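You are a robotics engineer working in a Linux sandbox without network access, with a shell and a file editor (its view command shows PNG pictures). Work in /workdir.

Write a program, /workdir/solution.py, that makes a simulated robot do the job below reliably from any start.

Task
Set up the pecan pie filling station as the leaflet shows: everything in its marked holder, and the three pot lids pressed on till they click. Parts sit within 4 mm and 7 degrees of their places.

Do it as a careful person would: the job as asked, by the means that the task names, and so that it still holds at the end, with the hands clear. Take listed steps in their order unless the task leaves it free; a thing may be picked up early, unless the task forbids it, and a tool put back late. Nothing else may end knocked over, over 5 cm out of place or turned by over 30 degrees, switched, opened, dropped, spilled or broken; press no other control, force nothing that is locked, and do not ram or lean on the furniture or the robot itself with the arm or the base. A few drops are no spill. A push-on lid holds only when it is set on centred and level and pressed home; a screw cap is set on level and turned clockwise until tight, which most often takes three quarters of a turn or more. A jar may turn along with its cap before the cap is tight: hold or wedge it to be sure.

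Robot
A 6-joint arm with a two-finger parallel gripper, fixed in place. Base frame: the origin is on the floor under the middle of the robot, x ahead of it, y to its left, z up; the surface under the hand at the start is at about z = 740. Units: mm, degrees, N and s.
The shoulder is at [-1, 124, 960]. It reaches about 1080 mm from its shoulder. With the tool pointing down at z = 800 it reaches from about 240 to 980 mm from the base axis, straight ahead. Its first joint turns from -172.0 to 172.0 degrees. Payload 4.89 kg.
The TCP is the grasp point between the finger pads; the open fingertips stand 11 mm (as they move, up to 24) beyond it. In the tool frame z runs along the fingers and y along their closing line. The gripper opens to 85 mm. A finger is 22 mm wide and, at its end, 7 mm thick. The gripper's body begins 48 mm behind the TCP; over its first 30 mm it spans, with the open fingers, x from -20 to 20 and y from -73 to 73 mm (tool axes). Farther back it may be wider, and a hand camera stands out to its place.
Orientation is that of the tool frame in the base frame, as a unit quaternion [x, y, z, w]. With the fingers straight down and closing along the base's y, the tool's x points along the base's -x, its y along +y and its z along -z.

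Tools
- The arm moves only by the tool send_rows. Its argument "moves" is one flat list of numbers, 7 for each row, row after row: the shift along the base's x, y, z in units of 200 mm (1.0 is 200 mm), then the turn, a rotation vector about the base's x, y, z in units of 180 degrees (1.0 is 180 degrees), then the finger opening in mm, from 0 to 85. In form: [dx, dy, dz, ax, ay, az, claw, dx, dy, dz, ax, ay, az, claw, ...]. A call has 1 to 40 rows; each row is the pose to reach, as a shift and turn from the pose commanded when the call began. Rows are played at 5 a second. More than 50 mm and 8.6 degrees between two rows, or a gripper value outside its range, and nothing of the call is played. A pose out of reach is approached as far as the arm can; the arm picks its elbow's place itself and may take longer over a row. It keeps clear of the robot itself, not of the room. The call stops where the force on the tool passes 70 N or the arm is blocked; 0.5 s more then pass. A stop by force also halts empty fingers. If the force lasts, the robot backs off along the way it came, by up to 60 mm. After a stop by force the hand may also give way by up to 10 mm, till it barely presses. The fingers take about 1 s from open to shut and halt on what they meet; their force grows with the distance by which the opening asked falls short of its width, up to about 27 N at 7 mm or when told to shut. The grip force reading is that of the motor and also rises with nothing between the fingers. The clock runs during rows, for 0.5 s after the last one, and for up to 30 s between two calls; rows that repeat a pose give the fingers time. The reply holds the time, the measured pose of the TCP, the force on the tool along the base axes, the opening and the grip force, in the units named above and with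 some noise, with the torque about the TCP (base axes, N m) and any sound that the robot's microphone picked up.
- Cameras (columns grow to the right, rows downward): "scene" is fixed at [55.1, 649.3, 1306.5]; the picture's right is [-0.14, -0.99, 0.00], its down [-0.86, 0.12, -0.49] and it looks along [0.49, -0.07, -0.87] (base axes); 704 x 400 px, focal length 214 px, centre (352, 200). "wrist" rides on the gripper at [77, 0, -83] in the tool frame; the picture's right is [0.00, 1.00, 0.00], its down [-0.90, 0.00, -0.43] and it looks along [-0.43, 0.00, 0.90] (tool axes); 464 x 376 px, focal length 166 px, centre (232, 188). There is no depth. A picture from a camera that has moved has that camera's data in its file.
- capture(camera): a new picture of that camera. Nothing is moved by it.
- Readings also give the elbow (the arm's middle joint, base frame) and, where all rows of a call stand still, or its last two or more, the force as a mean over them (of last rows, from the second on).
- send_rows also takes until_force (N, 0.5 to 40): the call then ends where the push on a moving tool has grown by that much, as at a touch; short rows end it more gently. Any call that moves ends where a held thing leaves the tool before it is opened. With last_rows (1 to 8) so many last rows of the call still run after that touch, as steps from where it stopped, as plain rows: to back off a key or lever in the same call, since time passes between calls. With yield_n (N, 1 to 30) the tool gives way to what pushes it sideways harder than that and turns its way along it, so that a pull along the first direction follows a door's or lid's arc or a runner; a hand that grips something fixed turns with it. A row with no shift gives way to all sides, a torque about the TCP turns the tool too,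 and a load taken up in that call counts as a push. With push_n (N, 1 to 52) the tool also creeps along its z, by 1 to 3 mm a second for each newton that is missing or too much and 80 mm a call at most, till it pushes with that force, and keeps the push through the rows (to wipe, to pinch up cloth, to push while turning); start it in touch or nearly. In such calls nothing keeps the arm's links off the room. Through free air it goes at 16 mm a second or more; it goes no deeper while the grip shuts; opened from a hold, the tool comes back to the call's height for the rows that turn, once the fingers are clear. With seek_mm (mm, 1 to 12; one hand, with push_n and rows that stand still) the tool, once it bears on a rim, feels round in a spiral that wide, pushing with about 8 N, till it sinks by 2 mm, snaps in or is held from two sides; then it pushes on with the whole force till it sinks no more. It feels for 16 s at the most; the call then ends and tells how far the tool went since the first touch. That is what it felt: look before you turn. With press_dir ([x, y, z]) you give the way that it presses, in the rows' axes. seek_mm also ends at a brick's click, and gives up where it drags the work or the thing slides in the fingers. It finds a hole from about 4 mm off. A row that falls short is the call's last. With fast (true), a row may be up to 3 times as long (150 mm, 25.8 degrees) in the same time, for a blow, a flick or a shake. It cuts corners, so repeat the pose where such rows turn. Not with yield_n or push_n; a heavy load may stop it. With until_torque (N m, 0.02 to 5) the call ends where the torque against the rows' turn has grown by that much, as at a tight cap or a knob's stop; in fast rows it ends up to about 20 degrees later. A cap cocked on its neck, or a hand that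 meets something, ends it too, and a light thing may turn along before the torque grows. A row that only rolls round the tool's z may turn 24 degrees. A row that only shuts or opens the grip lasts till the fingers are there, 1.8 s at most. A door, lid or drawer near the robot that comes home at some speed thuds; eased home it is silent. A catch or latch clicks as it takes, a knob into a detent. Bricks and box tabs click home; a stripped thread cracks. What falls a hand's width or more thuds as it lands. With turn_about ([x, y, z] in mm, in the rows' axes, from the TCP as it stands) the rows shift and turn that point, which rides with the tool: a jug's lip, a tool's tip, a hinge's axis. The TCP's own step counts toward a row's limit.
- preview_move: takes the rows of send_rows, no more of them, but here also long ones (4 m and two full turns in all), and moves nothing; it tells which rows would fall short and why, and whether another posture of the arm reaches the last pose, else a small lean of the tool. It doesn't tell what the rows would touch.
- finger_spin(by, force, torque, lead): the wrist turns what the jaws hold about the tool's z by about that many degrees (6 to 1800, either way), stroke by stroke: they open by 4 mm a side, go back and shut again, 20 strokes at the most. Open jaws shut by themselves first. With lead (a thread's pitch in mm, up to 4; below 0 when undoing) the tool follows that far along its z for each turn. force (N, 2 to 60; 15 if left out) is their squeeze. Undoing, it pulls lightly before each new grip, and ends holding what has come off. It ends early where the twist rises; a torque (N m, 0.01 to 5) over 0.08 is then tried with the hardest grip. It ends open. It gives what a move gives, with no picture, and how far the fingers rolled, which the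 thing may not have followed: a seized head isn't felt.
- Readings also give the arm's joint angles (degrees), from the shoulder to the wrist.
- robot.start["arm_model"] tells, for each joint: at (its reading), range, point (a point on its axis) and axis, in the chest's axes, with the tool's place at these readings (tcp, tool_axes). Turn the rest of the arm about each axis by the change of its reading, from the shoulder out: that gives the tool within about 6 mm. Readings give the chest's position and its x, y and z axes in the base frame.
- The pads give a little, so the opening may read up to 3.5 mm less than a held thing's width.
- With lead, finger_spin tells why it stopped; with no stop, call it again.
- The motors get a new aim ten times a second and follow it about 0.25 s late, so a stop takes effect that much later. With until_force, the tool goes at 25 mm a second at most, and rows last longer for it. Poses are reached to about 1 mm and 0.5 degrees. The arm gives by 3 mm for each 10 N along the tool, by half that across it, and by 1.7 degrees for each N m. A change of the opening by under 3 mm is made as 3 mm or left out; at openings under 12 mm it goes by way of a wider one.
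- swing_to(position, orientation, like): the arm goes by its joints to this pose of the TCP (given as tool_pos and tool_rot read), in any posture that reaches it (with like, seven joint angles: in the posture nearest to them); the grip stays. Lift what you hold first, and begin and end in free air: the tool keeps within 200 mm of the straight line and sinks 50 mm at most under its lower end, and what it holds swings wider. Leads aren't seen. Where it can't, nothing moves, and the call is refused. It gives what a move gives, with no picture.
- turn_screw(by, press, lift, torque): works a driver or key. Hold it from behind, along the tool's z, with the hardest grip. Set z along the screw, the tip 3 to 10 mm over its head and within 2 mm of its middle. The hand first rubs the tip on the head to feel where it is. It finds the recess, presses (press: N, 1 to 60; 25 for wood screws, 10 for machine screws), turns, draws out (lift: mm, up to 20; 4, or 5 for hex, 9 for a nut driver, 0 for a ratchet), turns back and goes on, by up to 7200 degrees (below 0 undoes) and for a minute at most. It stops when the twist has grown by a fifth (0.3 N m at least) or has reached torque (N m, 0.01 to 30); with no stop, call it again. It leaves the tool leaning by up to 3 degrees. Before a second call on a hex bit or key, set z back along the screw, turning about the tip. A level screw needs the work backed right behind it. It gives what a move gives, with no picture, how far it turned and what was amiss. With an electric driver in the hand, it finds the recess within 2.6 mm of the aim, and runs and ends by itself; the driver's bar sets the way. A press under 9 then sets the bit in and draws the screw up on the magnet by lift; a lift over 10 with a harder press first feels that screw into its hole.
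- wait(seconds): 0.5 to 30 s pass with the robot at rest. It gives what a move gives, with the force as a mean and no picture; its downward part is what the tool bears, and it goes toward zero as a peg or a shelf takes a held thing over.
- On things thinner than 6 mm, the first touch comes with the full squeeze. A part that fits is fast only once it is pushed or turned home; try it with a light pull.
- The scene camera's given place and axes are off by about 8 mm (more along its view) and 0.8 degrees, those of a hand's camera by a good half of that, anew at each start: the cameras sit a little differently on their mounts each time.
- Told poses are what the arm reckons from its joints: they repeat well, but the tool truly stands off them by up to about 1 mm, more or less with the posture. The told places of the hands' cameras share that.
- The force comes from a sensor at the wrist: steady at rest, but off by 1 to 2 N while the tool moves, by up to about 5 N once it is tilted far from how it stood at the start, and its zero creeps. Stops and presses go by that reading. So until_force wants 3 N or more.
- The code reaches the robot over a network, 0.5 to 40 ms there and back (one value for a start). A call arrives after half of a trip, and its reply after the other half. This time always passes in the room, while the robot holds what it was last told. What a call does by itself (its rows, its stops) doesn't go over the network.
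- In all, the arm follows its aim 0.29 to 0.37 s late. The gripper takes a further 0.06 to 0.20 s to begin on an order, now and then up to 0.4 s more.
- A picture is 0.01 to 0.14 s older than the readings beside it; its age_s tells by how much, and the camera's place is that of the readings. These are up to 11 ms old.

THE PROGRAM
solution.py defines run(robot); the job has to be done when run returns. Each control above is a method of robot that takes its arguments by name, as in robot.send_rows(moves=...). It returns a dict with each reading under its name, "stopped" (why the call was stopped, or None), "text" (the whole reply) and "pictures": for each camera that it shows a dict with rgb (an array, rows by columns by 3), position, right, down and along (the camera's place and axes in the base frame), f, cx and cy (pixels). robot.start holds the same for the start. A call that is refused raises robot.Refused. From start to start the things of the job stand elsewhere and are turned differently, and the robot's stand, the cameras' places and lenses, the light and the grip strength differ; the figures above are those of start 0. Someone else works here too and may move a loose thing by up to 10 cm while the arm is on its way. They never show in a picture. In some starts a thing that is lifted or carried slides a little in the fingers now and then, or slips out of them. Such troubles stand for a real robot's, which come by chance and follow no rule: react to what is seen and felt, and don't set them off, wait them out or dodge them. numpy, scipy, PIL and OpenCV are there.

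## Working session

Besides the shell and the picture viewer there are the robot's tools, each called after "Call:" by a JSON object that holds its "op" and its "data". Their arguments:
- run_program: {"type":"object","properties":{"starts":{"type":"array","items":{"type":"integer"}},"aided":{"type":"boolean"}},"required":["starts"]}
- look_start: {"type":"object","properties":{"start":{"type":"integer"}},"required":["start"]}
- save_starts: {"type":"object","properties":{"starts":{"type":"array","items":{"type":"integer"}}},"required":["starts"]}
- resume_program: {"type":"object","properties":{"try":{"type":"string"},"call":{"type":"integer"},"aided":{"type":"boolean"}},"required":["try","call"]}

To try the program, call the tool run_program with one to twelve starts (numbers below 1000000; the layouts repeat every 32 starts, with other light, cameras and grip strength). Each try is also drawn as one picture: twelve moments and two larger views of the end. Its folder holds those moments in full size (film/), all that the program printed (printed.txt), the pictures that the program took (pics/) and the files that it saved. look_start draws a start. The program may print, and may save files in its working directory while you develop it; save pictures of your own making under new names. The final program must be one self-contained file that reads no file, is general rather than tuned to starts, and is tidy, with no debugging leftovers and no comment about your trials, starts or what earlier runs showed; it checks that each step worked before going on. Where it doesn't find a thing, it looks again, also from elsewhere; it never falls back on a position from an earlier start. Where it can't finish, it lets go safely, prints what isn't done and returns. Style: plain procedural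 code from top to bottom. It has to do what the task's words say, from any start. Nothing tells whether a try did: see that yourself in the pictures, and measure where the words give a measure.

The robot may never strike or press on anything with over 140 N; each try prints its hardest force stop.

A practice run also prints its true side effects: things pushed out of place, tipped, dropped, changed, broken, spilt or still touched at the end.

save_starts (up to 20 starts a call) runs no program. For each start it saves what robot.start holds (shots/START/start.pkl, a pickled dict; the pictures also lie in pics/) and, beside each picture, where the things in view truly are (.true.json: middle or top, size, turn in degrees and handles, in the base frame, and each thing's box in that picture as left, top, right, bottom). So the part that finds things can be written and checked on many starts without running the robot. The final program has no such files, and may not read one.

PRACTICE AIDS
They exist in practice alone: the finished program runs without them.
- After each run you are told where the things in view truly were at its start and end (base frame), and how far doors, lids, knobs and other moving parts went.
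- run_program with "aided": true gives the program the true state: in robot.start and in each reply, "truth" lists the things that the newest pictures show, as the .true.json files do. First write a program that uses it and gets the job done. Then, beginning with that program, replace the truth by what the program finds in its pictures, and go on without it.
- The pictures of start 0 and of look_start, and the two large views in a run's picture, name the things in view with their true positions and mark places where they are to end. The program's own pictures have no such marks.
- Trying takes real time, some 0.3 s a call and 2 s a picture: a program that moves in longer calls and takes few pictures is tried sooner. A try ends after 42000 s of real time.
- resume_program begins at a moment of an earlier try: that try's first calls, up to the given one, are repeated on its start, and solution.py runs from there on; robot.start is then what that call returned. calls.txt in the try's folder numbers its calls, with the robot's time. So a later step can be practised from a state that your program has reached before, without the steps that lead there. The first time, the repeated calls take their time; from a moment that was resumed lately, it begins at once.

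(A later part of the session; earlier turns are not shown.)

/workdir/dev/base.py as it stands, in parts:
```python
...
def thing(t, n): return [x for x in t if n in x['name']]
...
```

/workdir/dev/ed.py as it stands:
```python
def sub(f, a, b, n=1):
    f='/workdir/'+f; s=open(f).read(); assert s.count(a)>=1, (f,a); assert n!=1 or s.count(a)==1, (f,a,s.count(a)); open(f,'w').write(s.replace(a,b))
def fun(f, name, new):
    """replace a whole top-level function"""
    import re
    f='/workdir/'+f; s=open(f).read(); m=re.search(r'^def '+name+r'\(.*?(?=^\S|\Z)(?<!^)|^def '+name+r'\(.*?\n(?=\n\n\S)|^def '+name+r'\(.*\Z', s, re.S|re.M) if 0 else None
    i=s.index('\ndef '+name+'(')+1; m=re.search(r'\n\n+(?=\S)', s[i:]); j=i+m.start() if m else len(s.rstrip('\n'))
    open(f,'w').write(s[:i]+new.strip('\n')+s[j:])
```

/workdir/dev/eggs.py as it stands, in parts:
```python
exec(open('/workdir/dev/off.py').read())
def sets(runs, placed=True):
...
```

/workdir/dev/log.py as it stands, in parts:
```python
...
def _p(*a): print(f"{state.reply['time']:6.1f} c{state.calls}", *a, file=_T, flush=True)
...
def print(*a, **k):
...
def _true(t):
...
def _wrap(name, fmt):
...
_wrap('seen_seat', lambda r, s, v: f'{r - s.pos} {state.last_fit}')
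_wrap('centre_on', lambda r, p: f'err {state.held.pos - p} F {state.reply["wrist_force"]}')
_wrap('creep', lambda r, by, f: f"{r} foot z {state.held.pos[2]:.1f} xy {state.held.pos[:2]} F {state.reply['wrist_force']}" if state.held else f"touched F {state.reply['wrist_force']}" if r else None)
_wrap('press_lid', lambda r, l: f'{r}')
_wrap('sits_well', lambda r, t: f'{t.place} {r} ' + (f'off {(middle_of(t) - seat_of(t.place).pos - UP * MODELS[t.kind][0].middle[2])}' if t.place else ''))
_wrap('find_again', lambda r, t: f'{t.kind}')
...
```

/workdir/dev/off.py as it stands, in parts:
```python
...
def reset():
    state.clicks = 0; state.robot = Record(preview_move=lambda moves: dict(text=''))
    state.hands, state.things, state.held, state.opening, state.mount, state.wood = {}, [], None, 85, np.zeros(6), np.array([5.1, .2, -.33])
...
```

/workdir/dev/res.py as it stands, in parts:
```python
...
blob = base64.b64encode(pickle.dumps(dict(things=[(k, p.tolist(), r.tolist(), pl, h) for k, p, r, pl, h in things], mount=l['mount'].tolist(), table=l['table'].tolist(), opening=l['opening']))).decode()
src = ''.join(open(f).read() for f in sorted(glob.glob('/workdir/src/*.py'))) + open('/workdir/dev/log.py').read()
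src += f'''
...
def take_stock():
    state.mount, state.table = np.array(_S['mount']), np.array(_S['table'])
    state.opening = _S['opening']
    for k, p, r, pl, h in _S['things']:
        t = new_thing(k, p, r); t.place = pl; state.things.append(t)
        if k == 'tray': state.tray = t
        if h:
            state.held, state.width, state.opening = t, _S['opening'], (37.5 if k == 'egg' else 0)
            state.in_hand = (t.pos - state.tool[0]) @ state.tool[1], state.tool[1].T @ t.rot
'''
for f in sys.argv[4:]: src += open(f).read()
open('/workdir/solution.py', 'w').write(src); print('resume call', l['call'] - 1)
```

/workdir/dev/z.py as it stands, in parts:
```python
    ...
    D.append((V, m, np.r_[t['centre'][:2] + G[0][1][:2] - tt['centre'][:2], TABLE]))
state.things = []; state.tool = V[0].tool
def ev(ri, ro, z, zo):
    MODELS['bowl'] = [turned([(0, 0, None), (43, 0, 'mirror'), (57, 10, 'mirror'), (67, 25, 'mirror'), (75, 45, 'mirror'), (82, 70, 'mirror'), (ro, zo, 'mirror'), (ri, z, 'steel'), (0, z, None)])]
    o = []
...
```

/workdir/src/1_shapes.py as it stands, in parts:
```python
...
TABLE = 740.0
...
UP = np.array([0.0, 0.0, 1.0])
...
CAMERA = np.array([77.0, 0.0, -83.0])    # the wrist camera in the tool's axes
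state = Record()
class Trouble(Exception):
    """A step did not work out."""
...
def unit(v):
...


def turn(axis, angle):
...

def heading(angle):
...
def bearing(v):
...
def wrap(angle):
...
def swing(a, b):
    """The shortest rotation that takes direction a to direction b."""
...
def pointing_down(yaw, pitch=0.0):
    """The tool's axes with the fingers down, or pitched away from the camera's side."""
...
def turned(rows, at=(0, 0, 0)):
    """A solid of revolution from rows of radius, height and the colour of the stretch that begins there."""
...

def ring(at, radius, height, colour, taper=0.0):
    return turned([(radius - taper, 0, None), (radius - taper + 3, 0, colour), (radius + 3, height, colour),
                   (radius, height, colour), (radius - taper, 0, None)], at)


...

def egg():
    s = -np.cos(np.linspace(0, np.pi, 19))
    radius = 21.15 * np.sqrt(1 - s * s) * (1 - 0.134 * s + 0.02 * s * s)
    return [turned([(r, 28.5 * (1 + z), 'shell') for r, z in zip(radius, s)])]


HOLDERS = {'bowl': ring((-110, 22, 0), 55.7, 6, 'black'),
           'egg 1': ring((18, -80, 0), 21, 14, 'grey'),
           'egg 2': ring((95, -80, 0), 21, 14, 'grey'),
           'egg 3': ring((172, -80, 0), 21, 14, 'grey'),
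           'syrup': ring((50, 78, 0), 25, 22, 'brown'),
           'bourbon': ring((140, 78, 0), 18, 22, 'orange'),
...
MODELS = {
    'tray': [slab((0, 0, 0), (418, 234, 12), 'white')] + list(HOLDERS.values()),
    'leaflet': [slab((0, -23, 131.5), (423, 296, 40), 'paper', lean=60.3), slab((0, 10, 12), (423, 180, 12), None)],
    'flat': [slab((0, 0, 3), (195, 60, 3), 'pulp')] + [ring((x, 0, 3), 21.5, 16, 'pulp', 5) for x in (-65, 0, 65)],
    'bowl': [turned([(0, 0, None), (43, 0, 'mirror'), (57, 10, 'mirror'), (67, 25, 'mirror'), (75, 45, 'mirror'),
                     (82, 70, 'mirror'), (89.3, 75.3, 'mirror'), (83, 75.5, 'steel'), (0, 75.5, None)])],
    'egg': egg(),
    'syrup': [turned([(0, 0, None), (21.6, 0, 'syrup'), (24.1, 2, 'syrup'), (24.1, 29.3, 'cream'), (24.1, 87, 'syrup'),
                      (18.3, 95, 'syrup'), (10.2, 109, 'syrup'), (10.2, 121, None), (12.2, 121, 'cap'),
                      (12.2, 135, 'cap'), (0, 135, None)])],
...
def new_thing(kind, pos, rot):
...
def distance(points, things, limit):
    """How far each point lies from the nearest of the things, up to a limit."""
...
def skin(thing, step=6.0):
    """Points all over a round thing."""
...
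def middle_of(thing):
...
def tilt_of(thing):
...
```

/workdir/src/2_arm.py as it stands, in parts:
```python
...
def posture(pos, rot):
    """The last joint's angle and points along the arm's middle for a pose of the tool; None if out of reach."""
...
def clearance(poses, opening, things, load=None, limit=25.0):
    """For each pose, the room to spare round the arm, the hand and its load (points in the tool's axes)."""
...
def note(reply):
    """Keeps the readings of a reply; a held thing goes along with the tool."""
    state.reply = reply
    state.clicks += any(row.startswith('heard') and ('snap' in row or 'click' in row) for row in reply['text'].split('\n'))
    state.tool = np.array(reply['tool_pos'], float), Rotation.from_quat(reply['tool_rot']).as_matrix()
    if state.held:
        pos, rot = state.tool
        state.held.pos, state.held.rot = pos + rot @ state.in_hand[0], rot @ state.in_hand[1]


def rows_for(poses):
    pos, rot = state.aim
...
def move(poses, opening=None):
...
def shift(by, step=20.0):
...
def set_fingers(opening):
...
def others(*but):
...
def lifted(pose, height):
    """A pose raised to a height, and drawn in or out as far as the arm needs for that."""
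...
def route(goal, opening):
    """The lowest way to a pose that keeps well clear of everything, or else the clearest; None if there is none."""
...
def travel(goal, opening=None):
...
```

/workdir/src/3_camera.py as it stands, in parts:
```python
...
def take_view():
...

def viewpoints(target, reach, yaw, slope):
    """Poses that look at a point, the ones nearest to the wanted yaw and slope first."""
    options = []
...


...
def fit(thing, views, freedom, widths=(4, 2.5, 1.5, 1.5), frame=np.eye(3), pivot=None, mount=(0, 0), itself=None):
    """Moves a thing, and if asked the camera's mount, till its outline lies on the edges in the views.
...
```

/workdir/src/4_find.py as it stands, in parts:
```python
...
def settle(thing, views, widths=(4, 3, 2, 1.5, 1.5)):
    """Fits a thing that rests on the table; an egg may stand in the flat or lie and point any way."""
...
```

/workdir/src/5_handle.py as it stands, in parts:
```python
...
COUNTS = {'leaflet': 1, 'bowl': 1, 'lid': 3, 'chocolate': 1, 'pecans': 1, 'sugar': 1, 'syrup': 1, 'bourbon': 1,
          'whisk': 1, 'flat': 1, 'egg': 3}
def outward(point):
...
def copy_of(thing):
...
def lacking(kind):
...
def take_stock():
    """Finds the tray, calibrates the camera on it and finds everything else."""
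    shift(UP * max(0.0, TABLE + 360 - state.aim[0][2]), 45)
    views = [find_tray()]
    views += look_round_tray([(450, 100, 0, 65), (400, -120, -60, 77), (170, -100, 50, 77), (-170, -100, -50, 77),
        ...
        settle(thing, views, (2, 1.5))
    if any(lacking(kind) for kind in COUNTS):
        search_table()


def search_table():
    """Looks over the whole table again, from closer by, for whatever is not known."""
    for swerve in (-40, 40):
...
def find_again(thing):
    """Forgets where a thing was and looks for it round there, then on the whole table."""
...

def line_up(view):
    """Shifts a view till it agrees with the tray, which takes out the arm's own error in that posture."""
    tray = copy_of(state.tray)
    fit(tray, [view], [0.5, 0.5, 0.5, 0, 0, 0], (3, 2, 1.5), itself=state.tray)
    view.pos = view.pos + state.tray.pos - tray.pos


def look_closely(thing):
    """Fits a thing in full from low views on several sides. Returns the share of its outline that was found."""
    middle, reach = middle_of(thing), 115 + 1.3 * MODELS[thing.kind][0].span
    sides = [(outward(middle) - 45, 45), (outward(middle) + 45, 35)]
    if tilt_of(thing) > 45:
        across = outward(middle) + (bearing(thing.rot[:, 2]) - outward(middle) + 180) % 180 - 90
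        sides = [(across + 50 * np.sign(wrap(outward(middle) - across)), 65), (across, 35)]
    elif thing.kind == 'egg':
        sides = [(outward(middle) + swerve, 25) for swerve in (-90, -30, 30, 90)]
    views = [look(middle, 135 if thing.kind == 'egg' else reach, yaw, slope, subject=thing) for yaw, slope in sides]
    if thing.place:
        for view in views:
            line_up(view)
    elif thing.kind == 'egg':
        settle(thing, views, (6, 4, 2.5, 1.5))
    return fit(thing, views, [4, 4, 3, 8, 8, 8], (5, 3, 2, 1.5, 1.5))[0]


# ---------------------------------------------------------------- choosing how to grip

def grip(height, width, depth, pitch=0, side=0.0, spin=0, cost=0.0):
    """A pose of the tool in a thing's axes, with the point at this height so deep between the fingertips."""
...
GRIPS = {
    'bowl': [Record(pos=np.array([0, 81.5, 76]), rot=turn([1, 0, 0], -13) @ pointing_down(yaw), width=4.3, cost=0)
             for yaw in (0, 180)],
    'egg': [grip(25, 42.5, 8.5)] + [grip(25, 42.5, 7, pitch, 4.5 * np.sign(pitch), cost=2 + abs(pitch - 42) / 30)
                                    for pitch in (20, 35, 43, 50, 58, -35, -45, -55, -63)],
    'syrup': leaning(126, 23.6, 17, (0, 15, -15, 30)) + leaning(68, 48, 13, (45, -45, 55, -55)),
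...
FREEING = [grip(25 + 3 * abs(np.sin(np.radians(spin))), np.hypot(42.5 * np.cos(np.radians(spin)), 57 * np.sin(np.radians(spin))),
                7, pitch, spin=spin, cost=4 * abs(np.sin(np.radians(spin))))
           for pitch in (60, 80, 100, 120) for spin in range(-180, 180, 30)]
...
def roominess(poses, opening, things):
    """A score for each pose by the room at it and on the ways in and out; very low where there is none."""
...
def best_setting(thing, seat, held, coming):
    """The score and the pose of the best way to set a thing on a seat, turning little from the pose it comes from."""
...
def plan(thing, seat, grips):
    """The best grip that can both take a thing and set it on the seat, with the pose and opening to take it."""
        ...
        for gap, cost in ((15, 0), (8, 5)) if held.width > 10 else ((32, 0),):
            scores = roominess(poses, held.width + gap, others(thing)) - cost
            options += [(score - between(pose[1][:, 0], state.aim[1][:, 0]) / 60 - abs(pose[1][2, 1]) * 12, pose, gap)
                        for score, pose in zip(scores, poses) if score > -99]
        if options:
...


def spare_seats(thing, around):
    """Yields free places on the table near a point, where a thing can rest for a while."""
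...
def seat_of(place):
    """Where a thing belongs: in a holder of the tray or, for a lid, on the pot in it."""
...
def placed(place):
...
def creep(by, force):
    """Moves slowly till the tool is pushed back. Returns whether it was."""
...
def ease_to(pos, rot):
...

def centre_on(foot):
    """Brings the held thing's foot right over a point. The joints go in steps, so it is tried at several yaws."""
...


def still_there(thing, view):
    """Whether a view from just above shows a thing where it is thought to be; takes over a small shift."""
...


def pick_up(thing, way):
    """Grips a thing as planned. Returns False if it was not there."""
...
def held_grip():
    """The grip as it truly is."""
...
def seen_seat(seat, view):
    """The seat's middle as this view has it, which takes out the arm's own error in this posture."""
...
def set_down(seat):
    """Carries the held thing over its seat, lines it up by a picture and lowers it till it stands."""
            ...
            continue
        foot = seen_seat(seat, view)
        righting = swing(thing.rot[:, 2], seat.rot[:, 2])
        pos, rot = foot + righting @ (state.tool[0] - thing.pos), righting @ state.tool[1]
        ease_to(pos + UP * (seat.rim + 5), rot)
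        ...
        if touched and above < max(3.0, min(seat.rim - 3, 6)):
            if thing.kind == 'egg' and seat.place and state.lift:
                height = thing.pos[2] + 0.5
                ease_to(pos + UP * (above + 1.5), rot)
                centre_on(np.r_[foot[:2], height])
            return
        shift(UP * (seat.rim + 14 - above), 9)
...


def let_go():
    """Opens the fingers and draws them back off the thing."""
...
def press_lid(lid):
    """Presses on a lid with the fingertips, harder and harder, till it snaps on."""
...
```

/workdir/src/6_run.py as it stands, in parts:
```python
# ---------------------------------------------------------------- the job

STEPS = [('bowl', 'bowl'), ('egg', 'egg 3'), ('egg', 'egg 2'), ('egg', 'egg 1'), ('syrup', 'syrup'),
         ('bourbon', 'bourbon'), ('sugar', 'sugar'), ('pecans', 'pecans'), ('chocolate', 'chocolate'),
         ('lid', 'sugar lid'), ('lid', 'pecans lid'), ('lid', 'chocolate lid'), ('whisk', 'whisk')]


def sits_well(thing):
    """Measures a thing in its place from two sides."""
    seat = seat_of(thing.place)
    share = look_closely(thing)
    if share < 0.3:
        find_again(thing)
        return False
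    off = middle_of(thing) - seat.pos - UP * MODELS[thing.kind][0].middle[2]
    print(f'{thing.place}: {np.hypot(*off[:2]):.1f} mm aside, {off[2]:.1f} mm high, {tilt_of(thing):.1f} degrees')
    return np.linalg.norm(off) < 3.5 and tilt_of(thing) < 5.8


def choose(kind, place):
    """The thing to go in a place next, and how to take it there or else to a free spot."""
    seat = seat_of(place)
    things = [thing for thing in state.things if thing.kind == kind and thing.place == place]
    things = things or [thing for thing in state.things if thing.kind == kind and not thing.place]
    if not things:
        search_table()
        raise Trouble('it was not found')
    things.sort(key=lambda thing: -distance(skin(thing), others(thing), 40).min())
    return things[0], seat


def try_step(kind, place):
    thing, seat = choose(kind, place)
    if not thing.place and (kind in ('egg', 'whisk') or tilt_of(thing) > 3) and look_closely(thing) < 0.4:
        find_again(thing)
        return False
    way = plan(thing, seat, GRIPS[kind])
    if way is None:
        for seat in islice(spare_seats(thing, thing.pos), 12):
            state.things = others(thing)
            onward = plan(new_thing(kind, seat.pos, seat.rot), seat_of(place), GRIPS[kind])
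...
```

```bash
cd /workdir; cp -r src /tmp/src_bak1; python3 - <<'E'
exec(open('dev/ed.py').read())
fun('src/1_shapes.py','egg','''
def egg():
    s = -np.cos(np.linspace(0, np.pi, 25))
    radius = 21.1 * np.sqrt(1 - s * s) * (1 - 0.13 * s + 0.006 * s * s)
    return [turned([(r, 28.6 * (1 + z), 'shell') for r, z in zip(radius, s)])]
''')
sub('src/1_shapes.py',"""def ring(at, radius, height, colour, taper=0.0):
    return turned([(radius - taper, 0, None), (radius - taper + 3, 0, colour), (radius + 3, height, colour),
""","""def ring(at, radius, height, colour, taper=0.0, wall=3.0):
    return turned([(radius - taper, 0, None), (radius - taper + wall, 0, colour), (radius + wall, height, colour),
""")
for n,x in ((1,18),(2,95),(3,172)): sub('src/1_shapes.py',f"ring(({x}, -80, 0), 21, 14, 'grey')",f"ring(({x}, -80, 0), 21.35, 13.8, 'grey', wall=2.55)")
sub('src/1_shapes.py',"    'egg': egg(),\n","    'egg': egg(),\n    'cup': [HOLDERS['egg 1']],\n")
fun('src/3_camera.py','viewpoints','''
def viewpoints(target, reach, yaw, slope, aside):
    """Poses that show a point so far aside of the picture's middle, the nearest to the wanted yaw and slope first."""
    options = []
    for swerve, steep, farther in product(range(-180, 180, 10 if reach < 100 else 20), (25, 35, 45, 55, 65, 77, 88),
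                                          (1.0, 1.2, 1.6)):
        rot = pointing_down(yaw + swerve, 64.5 + aside - steep)
        eye = target + reach * farther * (UP * np.sin(np.radians(steep))
                                          - heading(yaw + swerve) * np.cos(np.radians(steep)))
        cost = abs(swerve) / 30 + abs(steep - slope) / 10 + 5 * (farther - 1)
        options.append((cost, eye - rot @ CAMERA, rot))
    return [option[1:] for option in sorted(options, key=lambda option: option[0])]
''')
fun('src/3_camera.py','look','''
def look(target, reach, yaw, slope, lowest=TABLE + 40, subject=None, taken=()):
    """Takes a picture of a point from about that distance, direction and slope.

    Nothing may stand before the subject, and the direction is none of those of the views taken."""
    opening, room, aside = (20, 7, 22) if reach < 100 else (85, 16, 12.5)
    poses = [pose for pose in viewpoints(target, reach, yaw, slope, aside) if lowest < pose[0][2] < 1160
             and all(abs(pose[1][:, 1] @ view.tool[1][:, 1]) < 0.85 for view in taken)]
    if subject:
        eyes = np.array([pos + rot @ CAMERA for pos, rot in poses])
        sights = np.linspace(target + 30 * unit(eyes - target), eyes, 16)
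        poses = [pose for pose, gap in zip(poses, distance(sights, others(subject), 20).min(0)) if gap > 10]
    if opening < state.opening:
        set_fingers(opening)
    for first in range(0, len(poses), 20):
        batch = poses[first:first + 20]
        for pose, gap in zip(batch, clearance(batch, opening, others())):
            way = route(pose, opening) if gap > room else None
            if way:
                move(way, opening)
                return take_view()
    raise Trouble('there is no place to look from')
''')
sub('src/5_handle.py',"""def line_up(view):
    \"\"\"Shifts a view till it agrees with the tray, which takes out the arm's own error in that posture.\"\"\"
    tray = copy_of(state.tray)
    fit(tray, [view], [0.5, 0.5, 0.5, 0, 0, 0], (3, 2, 1.5), itself=state.tray)
    view.pos = view.pos + state.tray.pos - tray.pos
""","""def line_up(view, thing):
    \"\"\"Shifts a view till it agrees with the tray or an egg's cup, which takes out the arm's error in that posture.\"\"\"
    mark = copy_of(state.tray)
    if thing.kind == 'egg':
        mark = new_thing('cup', seat_of(thing.place).pos - mark.rot @ MODELS['cup'][0].at, mark.rot)
    view.pos = view.pos + mark.pos
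    known, view.pos = mark.pos, view.pos - mark.pos
    fit(mark, [view], [1, 1, 1, 0, 0, 0], (5, 3, 2, 1.5), itself=state.tray)
    view.pos = view.pos + known - mark.pos
""".replace("    view.pos = view.pos + mark.pos\n    known, view.pos = mark.pos, view.pos - mark.pos\n","    known = mark.pos\n"))
fun('src/5_handle.py','look_closely','''
def look_closely(thing):
    """Fits a thing in full from low views on several sides. Returns the share of its outline that was found."""
    middle, reach = middle_of(thing), 135 if thing.kind == 'egg' else 115 + 1.3 * MODELS[thing.kind][0].span
    sides = [(outward(middle) - 45, 45), (outward(middle) + 45, 35)]
    if tilt_of(thing) > 45:
        across = outward(middle) + (bearing(thing.rot[:, 2]) - outward(middle) + 180) % 180 - 90
        sides = [(across + 50 * np.sign(wrap(outward(middle) - across)), 65), (across, 35)]
    elif thing.kind == 'egg':
        sides, reach = [(outward(middle) + swerve, 25) for swerve in (-55, 0, 55)], 68 if thing.place else reach
    views = []
    for yaw, slope in sides:
        views.append(look(middle, reach, yaw, slope, subject=thing, taken=views))
    if thing.place:
        fit(thing, views, [4, 4, 3, 8, 8, 8], (10, 7, 5, 3) if reach < 100 else (5, 3))
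        for view in views:
            line_up(view, thing)
    elif thing.kind == 'egg':
        settle(thing, views, (6, 4, 2.5, 1.5))
    return fit(thing, views, [4, 4, 3, 8, 8, 8], (5, 3, 2, 1.5, 1.5))[0]
''')
E
cat > /tmp/x2.py <<'E'

def run(robot):
    state.robot, state.hands, state.things, state.held = robot, {}, [], None
    state.mount, state.wood, state.opening, state.clicks = np.zeros(6), np.array([5.1, 0.2, -0.33]), 85, 0
    note(robot.start); state.aim = state.tool; take_stock(); state.lift = 0
    for place in ('egg 3', 'egg 2', 'egg 1'):
      egg = placed(place)
      for f, u, ang in ((0, 0, 0), (.7, 2.5, 90), (.7, 2.5, 0), (0, 0, 0), (.7, 2.5, 270), (.7, 2.5, 180), (0, 3, 90), (1.2, 2, 90), (0, 0, 0), (1.2, 2, 270)):
            seat = seat_of(place); way = plan(egg, seat, GRIPS['egg'])
            if not pick_up(egg, way): print('no pick'); return
            d = heading(bearing(state.tool[1][:, 0]) + ang)
            seat.pos = seat.pos + f * d; seat.rot = turn(np.cross(UP, d), u)
            set_down(seat); inh = _true(egg); F = state.reply['wrist_force']; x = heading(bearing(state.tool[1][:, 0])); B = np.array([x, np.cross(UP, x)])
            s0 = seat_of(place).pos; f0 = B @ (egg.pos - s0); t0 = B @ egg.rot[:, 2] * 57.3
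            let_go(); egg.place = place
            look_closely(egg); c = egg.pos + 20.5 * egg.rot[:, 2] - s0
            tr = min([x for x in state.truth if 'brown egg' in x['name']], key=lambda x: np.linalg.norm(middle_of(egg) - x['centre']))
            _p('EXP', place, f, u, ang, f'true {tr["tilt"]} me {tilt_of(egg):.1f} c {np.hypot(*c[:2]):.2f} | yaw {bearing(x):.0f} set foot {f0} lean {t0} | got foot {B @ (egg.pos - s0)} lean {B @ egg.rot[:, 2] * 57.3} F {F} in hand {inh[-3:]}')
E
python3 dev/res.py runs/014_start24 97 1 /tmp/x2.py
```

```text
resume call 404
```

Call:
{"op": "resume_program", "data": {"try": "014_start24", "call": 404, "aided": true}}

```text
start 24: the program ran to its end; ended at 1739 s after 744 calls; force stops 0; side effects: none; picture: runs/019_start24/film.png
truly, at the start (base frame, mm): filling station tray middle [602.0, 18.0, 763.0], turned -98.0 degrees; small mixing bowl middle [637.0, 415.0, 778.0], turned -44.0 degrees; brown egg middle [474.0, 434.0, 772.0], turned -163.0 degrees; brown egg middle [379.0, 578.0, 759.0], turned -140.0 degrees; brown egg middle [397.0, 287.0, 759.0], turned 12.0 degrees; sugar pot middle [515.0, -261.0, 782.0], turned 88.0 degrees; pecan pot middle [607.0, -264.0, 782.0], turned -72.0 degrees; chocolate chip pot middle [564.0, -442.0, 782.0], turned 3.0 degrees; corn syrup bottle middle [395.0, -431.0, 807.0], turned 58.0 degrees; bourbon bottle middle [408.0, -144.0, 796.0], turned 122.0 degrees; short whisk middle [384.0, 117.0, 759.0], turned -90.0 degrees; pot lid middle [429.0, -325.0, 747.0], turned -115.0 degrees; pot lid middle [817.0, -180.0, 747.0], turned -151.0 degrees; pot lid middle [827.0, -318.0, 747.0], turned -156.0 degrees; leaflet middle [898.0, 126.0, 873.0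], turned -90.0 degrees; egg flat middle [445.0, 400.0, 749.0], turned -90.0 degrees
truly, at the end (base frame, mm): filling station tray middle [603.0, 18.0, 763.0], turned -98.0 degrees; small mixing bowl middle [641.0, 124.0, 789.0], turned -43.0 degrees; brown egg middle [519.0, 13.0, 779.0], turned 93.0 degrees; brown egg middle [513.0, -63.0, 779.0], turned 74.0 degrees; pecan pot middle [607.0, -264.0, 782.0], turned -72.0 degrees; chocolate chip pot middle [564.0, -442.0, 782.0], turned 3.0 degrees; bourbon bottle middle [408.0, -144.0, 796.0], turned 122.0 degrees; short whisk middle [384.0, 117.0, 759.0], turned -90.0 degrees; pot lid middle [817.0, -180.0, 747.0], turned -151.0 degrees; pot lid middle [827.0, -318.0, 747.0], turned -156.0 degrees; leaflet middle [898.0, 126.0, 873.0], turned -90.0 degrees; egg flat middle [445.0, 400.0, 749.0], turned -90.0 degrees
```

```bash
cd /workdir; grep EXP runs/019_start24/trace.txt | cut -d' ' -f4- ; sed -n 1,16p runs/019_start24/trace.txt
```

```text
EXP egg 3 0 0 0 true 9 me 9.0 c 1.57 | yaw -121 set foot [0.1 0.1] lean [0.1 0.1] | got foot [-1.2  1.2] lean [ 7.3 -5.1] F [-1.0, -0.5, -0.3] in hand  2]
EXP egg 3 0.7 2.5 90 true 3 me 2.8 c 1.76 | yaw -135 set foot [0.2 0.6] lean [0.5 2.5] | got foot [-0.1  0.8] lean [1.  2.6] F [-0.6, 0.4, 0.4] in hand  3]
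EXP egg 3 0.7 2.5 0 true 11 me 11.1 c 1.79 | yaw -135 set foot [0.8 0.3] lean [ 2.5 -0.1] | got foot [ 2.  -0.9] lean [-10.5   3.5] F [-0.8, 1.1, -0.2] in hand  3]
EXP egg 3 0 0 0 true 5 me 4.4 c 1.76 | yaw -136 set foot [ 0.1 -0. ] lean [-0.2  0.1] | got foot [-0.   0.2] lean [-2.6  3.5] F [-1.4, 0.3, 0.7] in hand  1]
EXP egg 3 0.7 2.5 270 true 5 me 5.5 c 1.78 | yaw -150 set foot [ 0.3 -0.7] lean [-1.2 -2.3] | got foot [0.2 0.1] lean [-5.5 -0.5] F [-0.4, 0.2, 0.8] in hand  2]
EXP egg 3 0.7 2.5 180 true 12 me 11.8 c 1.58 | yaw -150 set foot [-0.8  0.8] lean [-2.4 -0.2] | got foot [-2.5 -1. ] lean [10.2  5.8] F [-1.2, 0.0, -0.6] in hand  3]
EXP egg 3 0 3 90 true 7 me 6.5 c 1.48 | yaw -135 set foot [-0.2 -0.4] lean [-0.   3.4] | got foot [ 0.3 -0.8] lean [-0.3  6.5] F [-0.5, 0.8, 0.4] in hand  5]
EXP egg 3 1.2 2 90 true 4 me 3.4 c 2.21 | yaw 135 set foot [-0.1  1.3] lean [-0.1  1.7] | got foot [0.3 1.3] lean [-2.7  2.2] F [-1.1, 0.1, 1.4] in hand  2]
egg 3 0 0 0 true 7 me 6.9 c 2.03 | yaw -120 set foot [-0.3 -0.4] lean [0.2 0.2] | got foot [-0.4  0.1] lean [6.8 1.1] F [-0.5, 0.3, 0.1] in hand  1]
egg 3 1.2 2 270 true 12 me 11.9 c 1.43 | yaw -135 set foot [ 0.2 -0.9] lean [ 0.  -1.9] | got foot [-2.4  1.5] lean [10.6 -5.1] F [-1.0, -0.7, 0.8] in hand  2]
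egg 2 0 0 0 true 7 me 6.7 c 1.66 | yaw -105 set foot [-0.  -0.2] lean [-0.  -0.1] | got foot [-0.6 -0.5] lean [6.  2.9] F [-1.3, -0.1, 1.2] in hand  3]
egg 2 0.7 2.5 90 true 8 me 7.9 c 1.61 | yaw -90 set foot [-0.2  1.1] lean [-0.1  2.3] | got foot [-1.2  0.3] lean [ 7.8 -1.2] F [-1.2, 0.4, 0.5] in hand  4]
egg 2 0.7 2.5 0 true 4 me 3.5 c 1.54 | yaw -105 set foot [ 0.7 -0.2] lean [2.4 0.2] | got foot [0.2 0.2] lean [3.3 1.2] F [-0.6, -0.4, 0.7] in hand  3]
egg 2 0 0 0 true 5 me 4.6 c 1.66 | yaw -90 set foot [0.  0.5] lean [ 0.2 -0.2] | got foot [-0.2  0. ] lean [0.6 4.5] F [-1.1, -0.3, 1.0] in hand  2]
egg 2 0.7 2.5 270 true 4 me 4.8 c 1.95 | yaw -149 set foot [-0.3 -0.5] lean [-1.2 -2. ] | got foot [-1.3  0.7] lean [-1.2 -4.6] F [-1.0, -0.3, 0.5] in hand  3]
egg 2 0.7 2.5 180 true 4 me 4.2 c 2.01 | yaw -91 set foot [-0.3  0.3] lean [-2.4 -0.2] | got foot [-0.5  0.5] lean [-4.1 -0.7] F [-1.5, -0.7, 0.9] in hand  2]
egg 2 0 3 90 true 4 me 3.8 c 1.85 | yaw -90 set foot [-0.4 -0.1] lean [-0.4  3. ] | got foot [-0.5  0.4] lean [-0.3  3.8] F [-1.1, 0.1, 1.4] in hand  3]
egg 2 1.2 2 90 true 14 me 15.2 c 1.41 | yaw -150 set foot [0.  1.1] lean [0.3 1.9] | got foot [-3.8  1.1] lean [14.7 -3.1] F [-1.5, -0.1, 0.6] in hand  2]
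egg 2 0 0 0 true 3 me 3.0 c 1.78 | yaw 44 set foot [ 0.9 -0.4] lean [-0.1  0.2] | got foot [ 1.3 -0.3] lean [-0.3 -3. ] F [-1.1, -0.6, 1.7] in hand  1]
egg 2 1.2 2 270 true 4 me 4.6 c 1.77 | yaw -135 set foot [-0.1 -1.1] lean [ 0.  -2.2] | got foot [ 0.  -0.2] lean [-3.1 -3.5] F [-1.0, -0.3, 0.9] in hand  2]
egg 1 0 0 0 true 8 me 7.4 c 1.67 | yaw -103 set foot [0.8 0.1] lean [0.1 0.1] | got foot [1.  0.2] lean [-7.3  1. ] F [-0.7, -0.6, 0.6] in hand  2]
egg 1 0.7 2.5 90 true 2 me 1.8 c 2.12 | yaw -106 set foot [-0.4  0.7] lean [0.  2.5] | got foot [-1.1  1.2] lean [0.4 1.8] F [-1.3, -0.2, 0.1] in hand  3]
egg 1 0.7 2.5 0 true 7 me 6.3 c 1.58 | yaw -150 set foot [ 0.3 -0.1] lean [2.4 0. ] | got foot [0.5 0.7] lean [-0.4 -6.2] F [-1.0, -0.5, 0.9] in hand  2]
egg 1 0 0 0 true 7 me 5.7 c 1.73 | yaw -90 set foot [0.7 0. ] lean [0.1 0.1] | got foot [0.3 0.4] lean [-5.5 -1.3] F [-0.8, -0.8, 0.5] in hand  1]
egg 1 0.7 2.5 270 true 5 me 5.2 c 2.08 | yaw -105 set foot [-0.3 -0.4] lean [-0.3 -2.5] | got foot [-0.2 -0.2] lean [-1.  -5.1] F [-0.7, -0.9, 0.4] in hand  3]
egg 1 0.7 2.5 180 true 6 me 5.4 c 2.13 | yaw 135 set foot [-1.1 -0.1] lean [-2.4 -0.1] | got foot [ 0.1 -0.5] lean [-4.9 -2.3] F [-1.2, -0.2, 1.8] in hand  3]
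egg 1 0 3 90 true 8 me 7.4 c 1.66 | yaw 120 set foot [0.2 0.2] lean [-2.9 -0. ] | got foot [0.9 0.3] lean [-7.  -2.2] F [-0.8, -0.1, 1.3] in hand  4]
egg 1 1.2 2 90 true 4 me 4.3 c 2.21 | yaw -150 set foot [0.6 0.8] lean [-0.1  2.2] | got foot [-0.5  1.8] lean [4.3 0.4] F [-1.1, -0.4, 0.5] in hand  2]
egg 1 0 0 0 true 8 me 7.7 c 1.78 | yaw -150 set foot [-1.   0.5] lean [0.  0.1] | got foot [-0.4  1. ] lean [-0.4 -7.7] F [-1.2, -0.7, 1.3] in hand  1]
egg 1 1.2 2 270 true 3 me 3.5 c 1.98 | yaw -91 set foot [ 0.2 -0.9] lean [ 0.  -2.5] | got foot [-0.4 -0.6] lean [-2.2 -2.7] F [-0.8, -0.8, 0.3] in hand  1]
 708.3 c2 v0 still_there egg True [0.99, 67.92, 0.13] [true-me [-1.   0.7 -0.5] tilt 7] 
 716.4 c6 v0 pick_up egg True score 54 beta 0 tilt 6 open 58 width 41.7 grip 18.4 
 717.5 c8 v1 in hand 0.65 foot [-0.6  0.1 -0.2] turn [-0.2 -0.1  0. ] width 41.7 tilt 0.2 [true-me [-0.4 -0.1 -0.3] tilt 2]
 717.5 c8 v1 seen_seat [-0.1 -0.2 -0. ] [0.82, 218.57, 0.33] 
 721.0 c10 v1 creep True foot z 751.1 xy [ 500.  -141.1] F [-1.0, -0.5, -0.3] 
 738.4 c19 v4 look_closely egg [0.99, 478.02, 0.17] [ 497.5 -142.4  779.3] tilt 9.0 az -156 [true-me [-0.5  0.4 -0.3] tilt 9] 
 738.4 c19 EXP egg 3 0 0 0 true 9 me 9.0 c 1.57 | yaw -121 set foot [0.1 0.1] lean [0.1 0.1] | got foot [-1.2  1.2] lean [ 7.3 -5.1] F [-1.0, -0.5, -0.3] in hand  2]
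 742.8 c21 v5 still_there egg True [1.0, 70.5, 0.16] [true-me [-0.7  0.5 -0.3] tilt 9] 
 751.2 c25 v5 pick_up egg True score 55 beta 0 tilt 9 open 58 width 41.7 grip 17.6 
 752.6 c27 v6 in hand 0.99 foot [ 0.   0.  -0.4] turn [-0. -0.  0.] width 41.7 tilt 2.5 [true-me [-1.  -0.1 -0.5] tilt 3]
 752.6 c27 v6 seen_seat [-0.  -0.1 -0. ] [0.82, 195.78, 0.32] 
 756.1 c29 v6 creep True foot z 751.3 xy [ 500.3 -141.6] F [-0.6, 0.4, 0.4] 
 773.1 c38 v9 look_closely egg [0.98, 529.14, 0.16] [ 501.2 -142.8  779.5] tilt 2.8 az -66 [true-me [-1.2 -0.2 -0.5] tilt 3] 
 773.1 c38 EXP egg 3 0.7 2.5 90 true 3 me 2.8 c 1.76 | yaw -135 set foot [0.2 0.6] lean [0.5 2.5] | got foot [-0.1  0.8] lean [1.  2.6] F [-0.6, 0.4, 0.4] in hand  3]
 777.0 c40 v10 still_there egg True [1.0, 69.66, 0.15] [true-me [-1.  -0.  -0.5] tilt 3] 
 785.0 c44 v10 pick_up egg True score 54 beta 0 tilt 3 open 58 width 41.7 grip 17.9 
```

```bash
cd /workdir; python3 - <<'E'
exec(open('dev/ed.py').read())
s=open('src/5_handle.py').read()
i=s.index('def centre_on'); j=s.index('def still_there'); open('src/5_handle.py','w').write(s[:i]+s[j:])
sub('src/5_handle.py',"""        foot = seen_seat(seat, view)
        righting = swing(thing.rot[:, 2], seat.rot[:, 2])
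""","""        foot, axis = seen_seat(seat, view), seat.rot[:, 2]
        if thing.kind == 'egg' and seat.place:
            # An egg cannot balance. Set down leaning a little towards the cup's wall, it comes to rest there.
            side = unit(state.tool[1][:, 1] * [1, 1, 0]) * (-1) ** state.attempt
            foot, axis = foot + 0.8 * side, turn(np.cross(UP, side), 2.5) @ UP
        righting = swing(thing.rot[:, 2], axis)
""")
sub('src/5_handle.py',"""            if thing.kind == 'egg' and seat.place and state.lift:
                height = thing.pos[2] + 0.5
                ease_to(pos + UP * (above + 1.5), rot)
                centre_on(np.r_[foot[:2], height])
""","")
sub('src/5_handle.py',"""            scores = roominess(poses, held.width + gap, others(thing)) - cost
""","""            scores = roominess(poses, held.width + gap, others(thing)) - cost
            scores -= state.dice.uniform(0, min(2 * state.attempt, 8), len(poses))
""")
sub('src/2_arm.py',"""    if state.held:
        pos, rot = state.tool
        state.held.pos, state.held.rot = pos + rot @ state.in_hand[0], rot @ state.in_hand[1]
""","""    if state.held:
        pos, rot = state.tool
        state.held.pos, state.held.rot = pos + rot @ state.in_hand[0], rot @ state.in_hand[1]
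        if 'left the tool' in (reply['stopped'] or ''):
            state.lost, state.held = state.held, None
""")
sub('dev/log.py',"""_wrap('centre_on', lambda r, p: f'err {state.held.pos - p} F {state.reply["wrist_force"]}')
""","")
open('src/6_run.py','w').write('''# ---------------------------------------------------------------- the job

STEPS = [('bowl', 'bowl'), ('egg', 'egg 3'), ('egg', 'egg 2'), ('egg', 'egg 1'), ('syrup', 'syrup'),
         ('bourbon', 'bourbon'), ('sugar', 'sugar'), ('pecans', 'pecans'), ('chocolate', 'chocolate'),
         ('lid', 'sugar lid'), ('lid', 'pecans lid'), ('lid', 'chocolate lid'), ('whisk', 'whisk')]


def sits_well(thing, most_tilt):
    """Measures a thing in its place from several sides."""
    place, seat = thing.place, seat_of(thing.place)
    if look_closely(thing) < 0.3:
        state.lost = thing
        return False
    off = middle_of(thing) - seat.pos - UP * MODELS[thing.kind][0].middle[2]
    print(f'{place}: {np.hypot(*off[:2]):.1f} mm aside, {off[2]:.1f} mm high, {tilt_of(thing):.1f} degrees')
    return np.linalg.norm(off) < 3.6 and tilt_of(thing) < most_tilt


def choose(kind, place):
    """The thing for a place: the one that is there already, or else the one that lies freest."""
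    for searched in (False, True):
        things = [thing for thing in state.things if thing.kind == kind and thing.place == place]
        things = things or [thing for thing in state.things if thing.kind == kind and not thing.place]
        if things:
            return max(things, key=lambda thing: distance(skin(thing), others(thing), 40).min())
        if not searched:
            search_table()
    raise Trouble('it was not found')


def plan_by_way_of_table(thing, place):
    """A free spot from which a thing can be taken to its place, and how to get it there."""
    for seat in islice(spare_seats(thing, thing.pos), 12):
        state.things = others(thing)
        onward = plan(new_thing(thing.kind, seat.pos, seat.rot), seat_of(place), GRIPS[thing.kind])
        state.things.append(thing)
        way = onward and plan(thing, seat, FREEING if thing.kind == 'egg' else GRIPS[thing.kind])
        if way:
            return seat, way
    raise Trouble('there is no way to grip it')


def try_step(kind, place):
    """One attempt to put a thing in its place. Returns whether it sits there as it should."""
    thing, seat = choose(kind, place), seat_of(place)
    if not thing.place and (kind in ('egg', 'whisk') or tilt_of(thing) > 3) and look_closely(thing) < 0.4:
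        state.lost = thing
        return False
    way = plan(thing, seat, GRIPS[kind])
    if way is None:
        seat, way = plan_by_way_of_table(thing, place)
    if not pick_up(thing, way):
        state.lost = thing
        return False
    state.clicks = 0
    set_down(seat)
    let_go()
    thing.place = seat.place
    if not thing.place or (kind == 'lid' and not press_lid(thing)):
        return False
    return sits_well(thing, 5.2 + 0.15 * max(state.attempt - 6, 0))


def recover():
    """After a mishap: sets down what is still held, and looks for what was lost."""
    if state.held and state.reply['opening'] < state.width - 2.5:
        state.lost, state.held = state.held, None
    if state.held:
        for seat in islice(spare_seats(state.held, state.held.pos), 6):
            if best_setting(state.held, seat, held_grip(), state.aim[1])[0] > -99:
                set_down(seat)
                let_go()
                return
        raise Trouble('there is no free spot for what the hand holds')
    if state.lost:
        thing, state.lost = state.lost, None
        find_again(thing)


def persist(name, attempts, action, *arguments):
    """Repeats an action till it works. Returns whether it did."""
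    for state.attempt in range(attempts):
        try:
            recover()
            if action(*arguments):
                return True
        except (Trouble, state.robot.Refused) as trouble:
            print(f'{name}: {trouble}')
    return False


def finish():
    """Lowers what is still held till it rests, lets go of it and takes the hand up and away."""
    if state.held:
        creep(UP * (TABLE - 5 - skin(state.held)[:, 2].min()), 5)
        let_go()
    travel(lifted(state.aim, max(state.aim[0][2], TABLE + 280)))


def run(robot):
    state.robot, state.hands, state.things, state.held, state.lost = robot, {}, [], None, None
    state.mount, state.wood, state.opening, state.clicks = np.zeros(6), np.array([5.1, 0.2, -0.33]), 85, 0
    state.dice = np.random.default_rng(0)
    note(robot.start)
    state.aim = state.tool
    done = set()
    if persist('looking round', 3, take_stock):
        for kind, place in STEPS:
            if (kind != 'lid' or place.split()[0] in done) and persist(place, 14 if kind == 'egg' else 8, try_step, kind, place):
                done.add(place)
        for kind, place in STEPS:
            if kind == 'egg' and place in done and not persist(place, 1, sits_well, placed(place), 6.6):
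                done.remove(place)
                if persist(place, 10, try_step, kind, place):
                    done.add(place)
    try:
        finish()
    except (Trouble, robot.Refused) as trouble:
        print(f'taking the hand away: {trouble}')
    undone = [place for _, place in STEPS if place not in done]
    print('not done: ' + ', '.join(undone) if undone else 'done')
''')
sub('src/5_handle.py',"""    if any(lacking(kind) for kind in COUNTS):
        search_table()


def search_table""","""    if any(lacking(kind) for kind in COUNTS):
        search_table()
    return True


def search_table""")
sub('src/5_handle.py',"""    shift(UP * max(0.0, TABLE + 360 - state.aim[0][2]), 45)
""","""    state.things = []
    shift(UP * max(0.0, TABLE + 360 - state.aim[0][2]), 45)
""")
sub('dev/log.py',"lambda r, t: f'{t.place} {r} '","lambda r, t, m: f'{t.place} {r} '")
sub('dev/off.py',"state.clicks = 0;","state.clicks = 0; state.attempt = 0; state.lost = None; state.dice = np.random.default_rng(0);")
sub('dev/res.py',"""        if h:
""","""        if h:
""")
s=open('dev/res.py').read().replace("""state.tool[1].T @ t.rot
'''""","""state.tool[1].T @ t.rot
    return True
'''"""); open('dev/res.py','w').write(s)
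E
dev/mk.sh dev/log.py
```

```text
1413 solution.py
```

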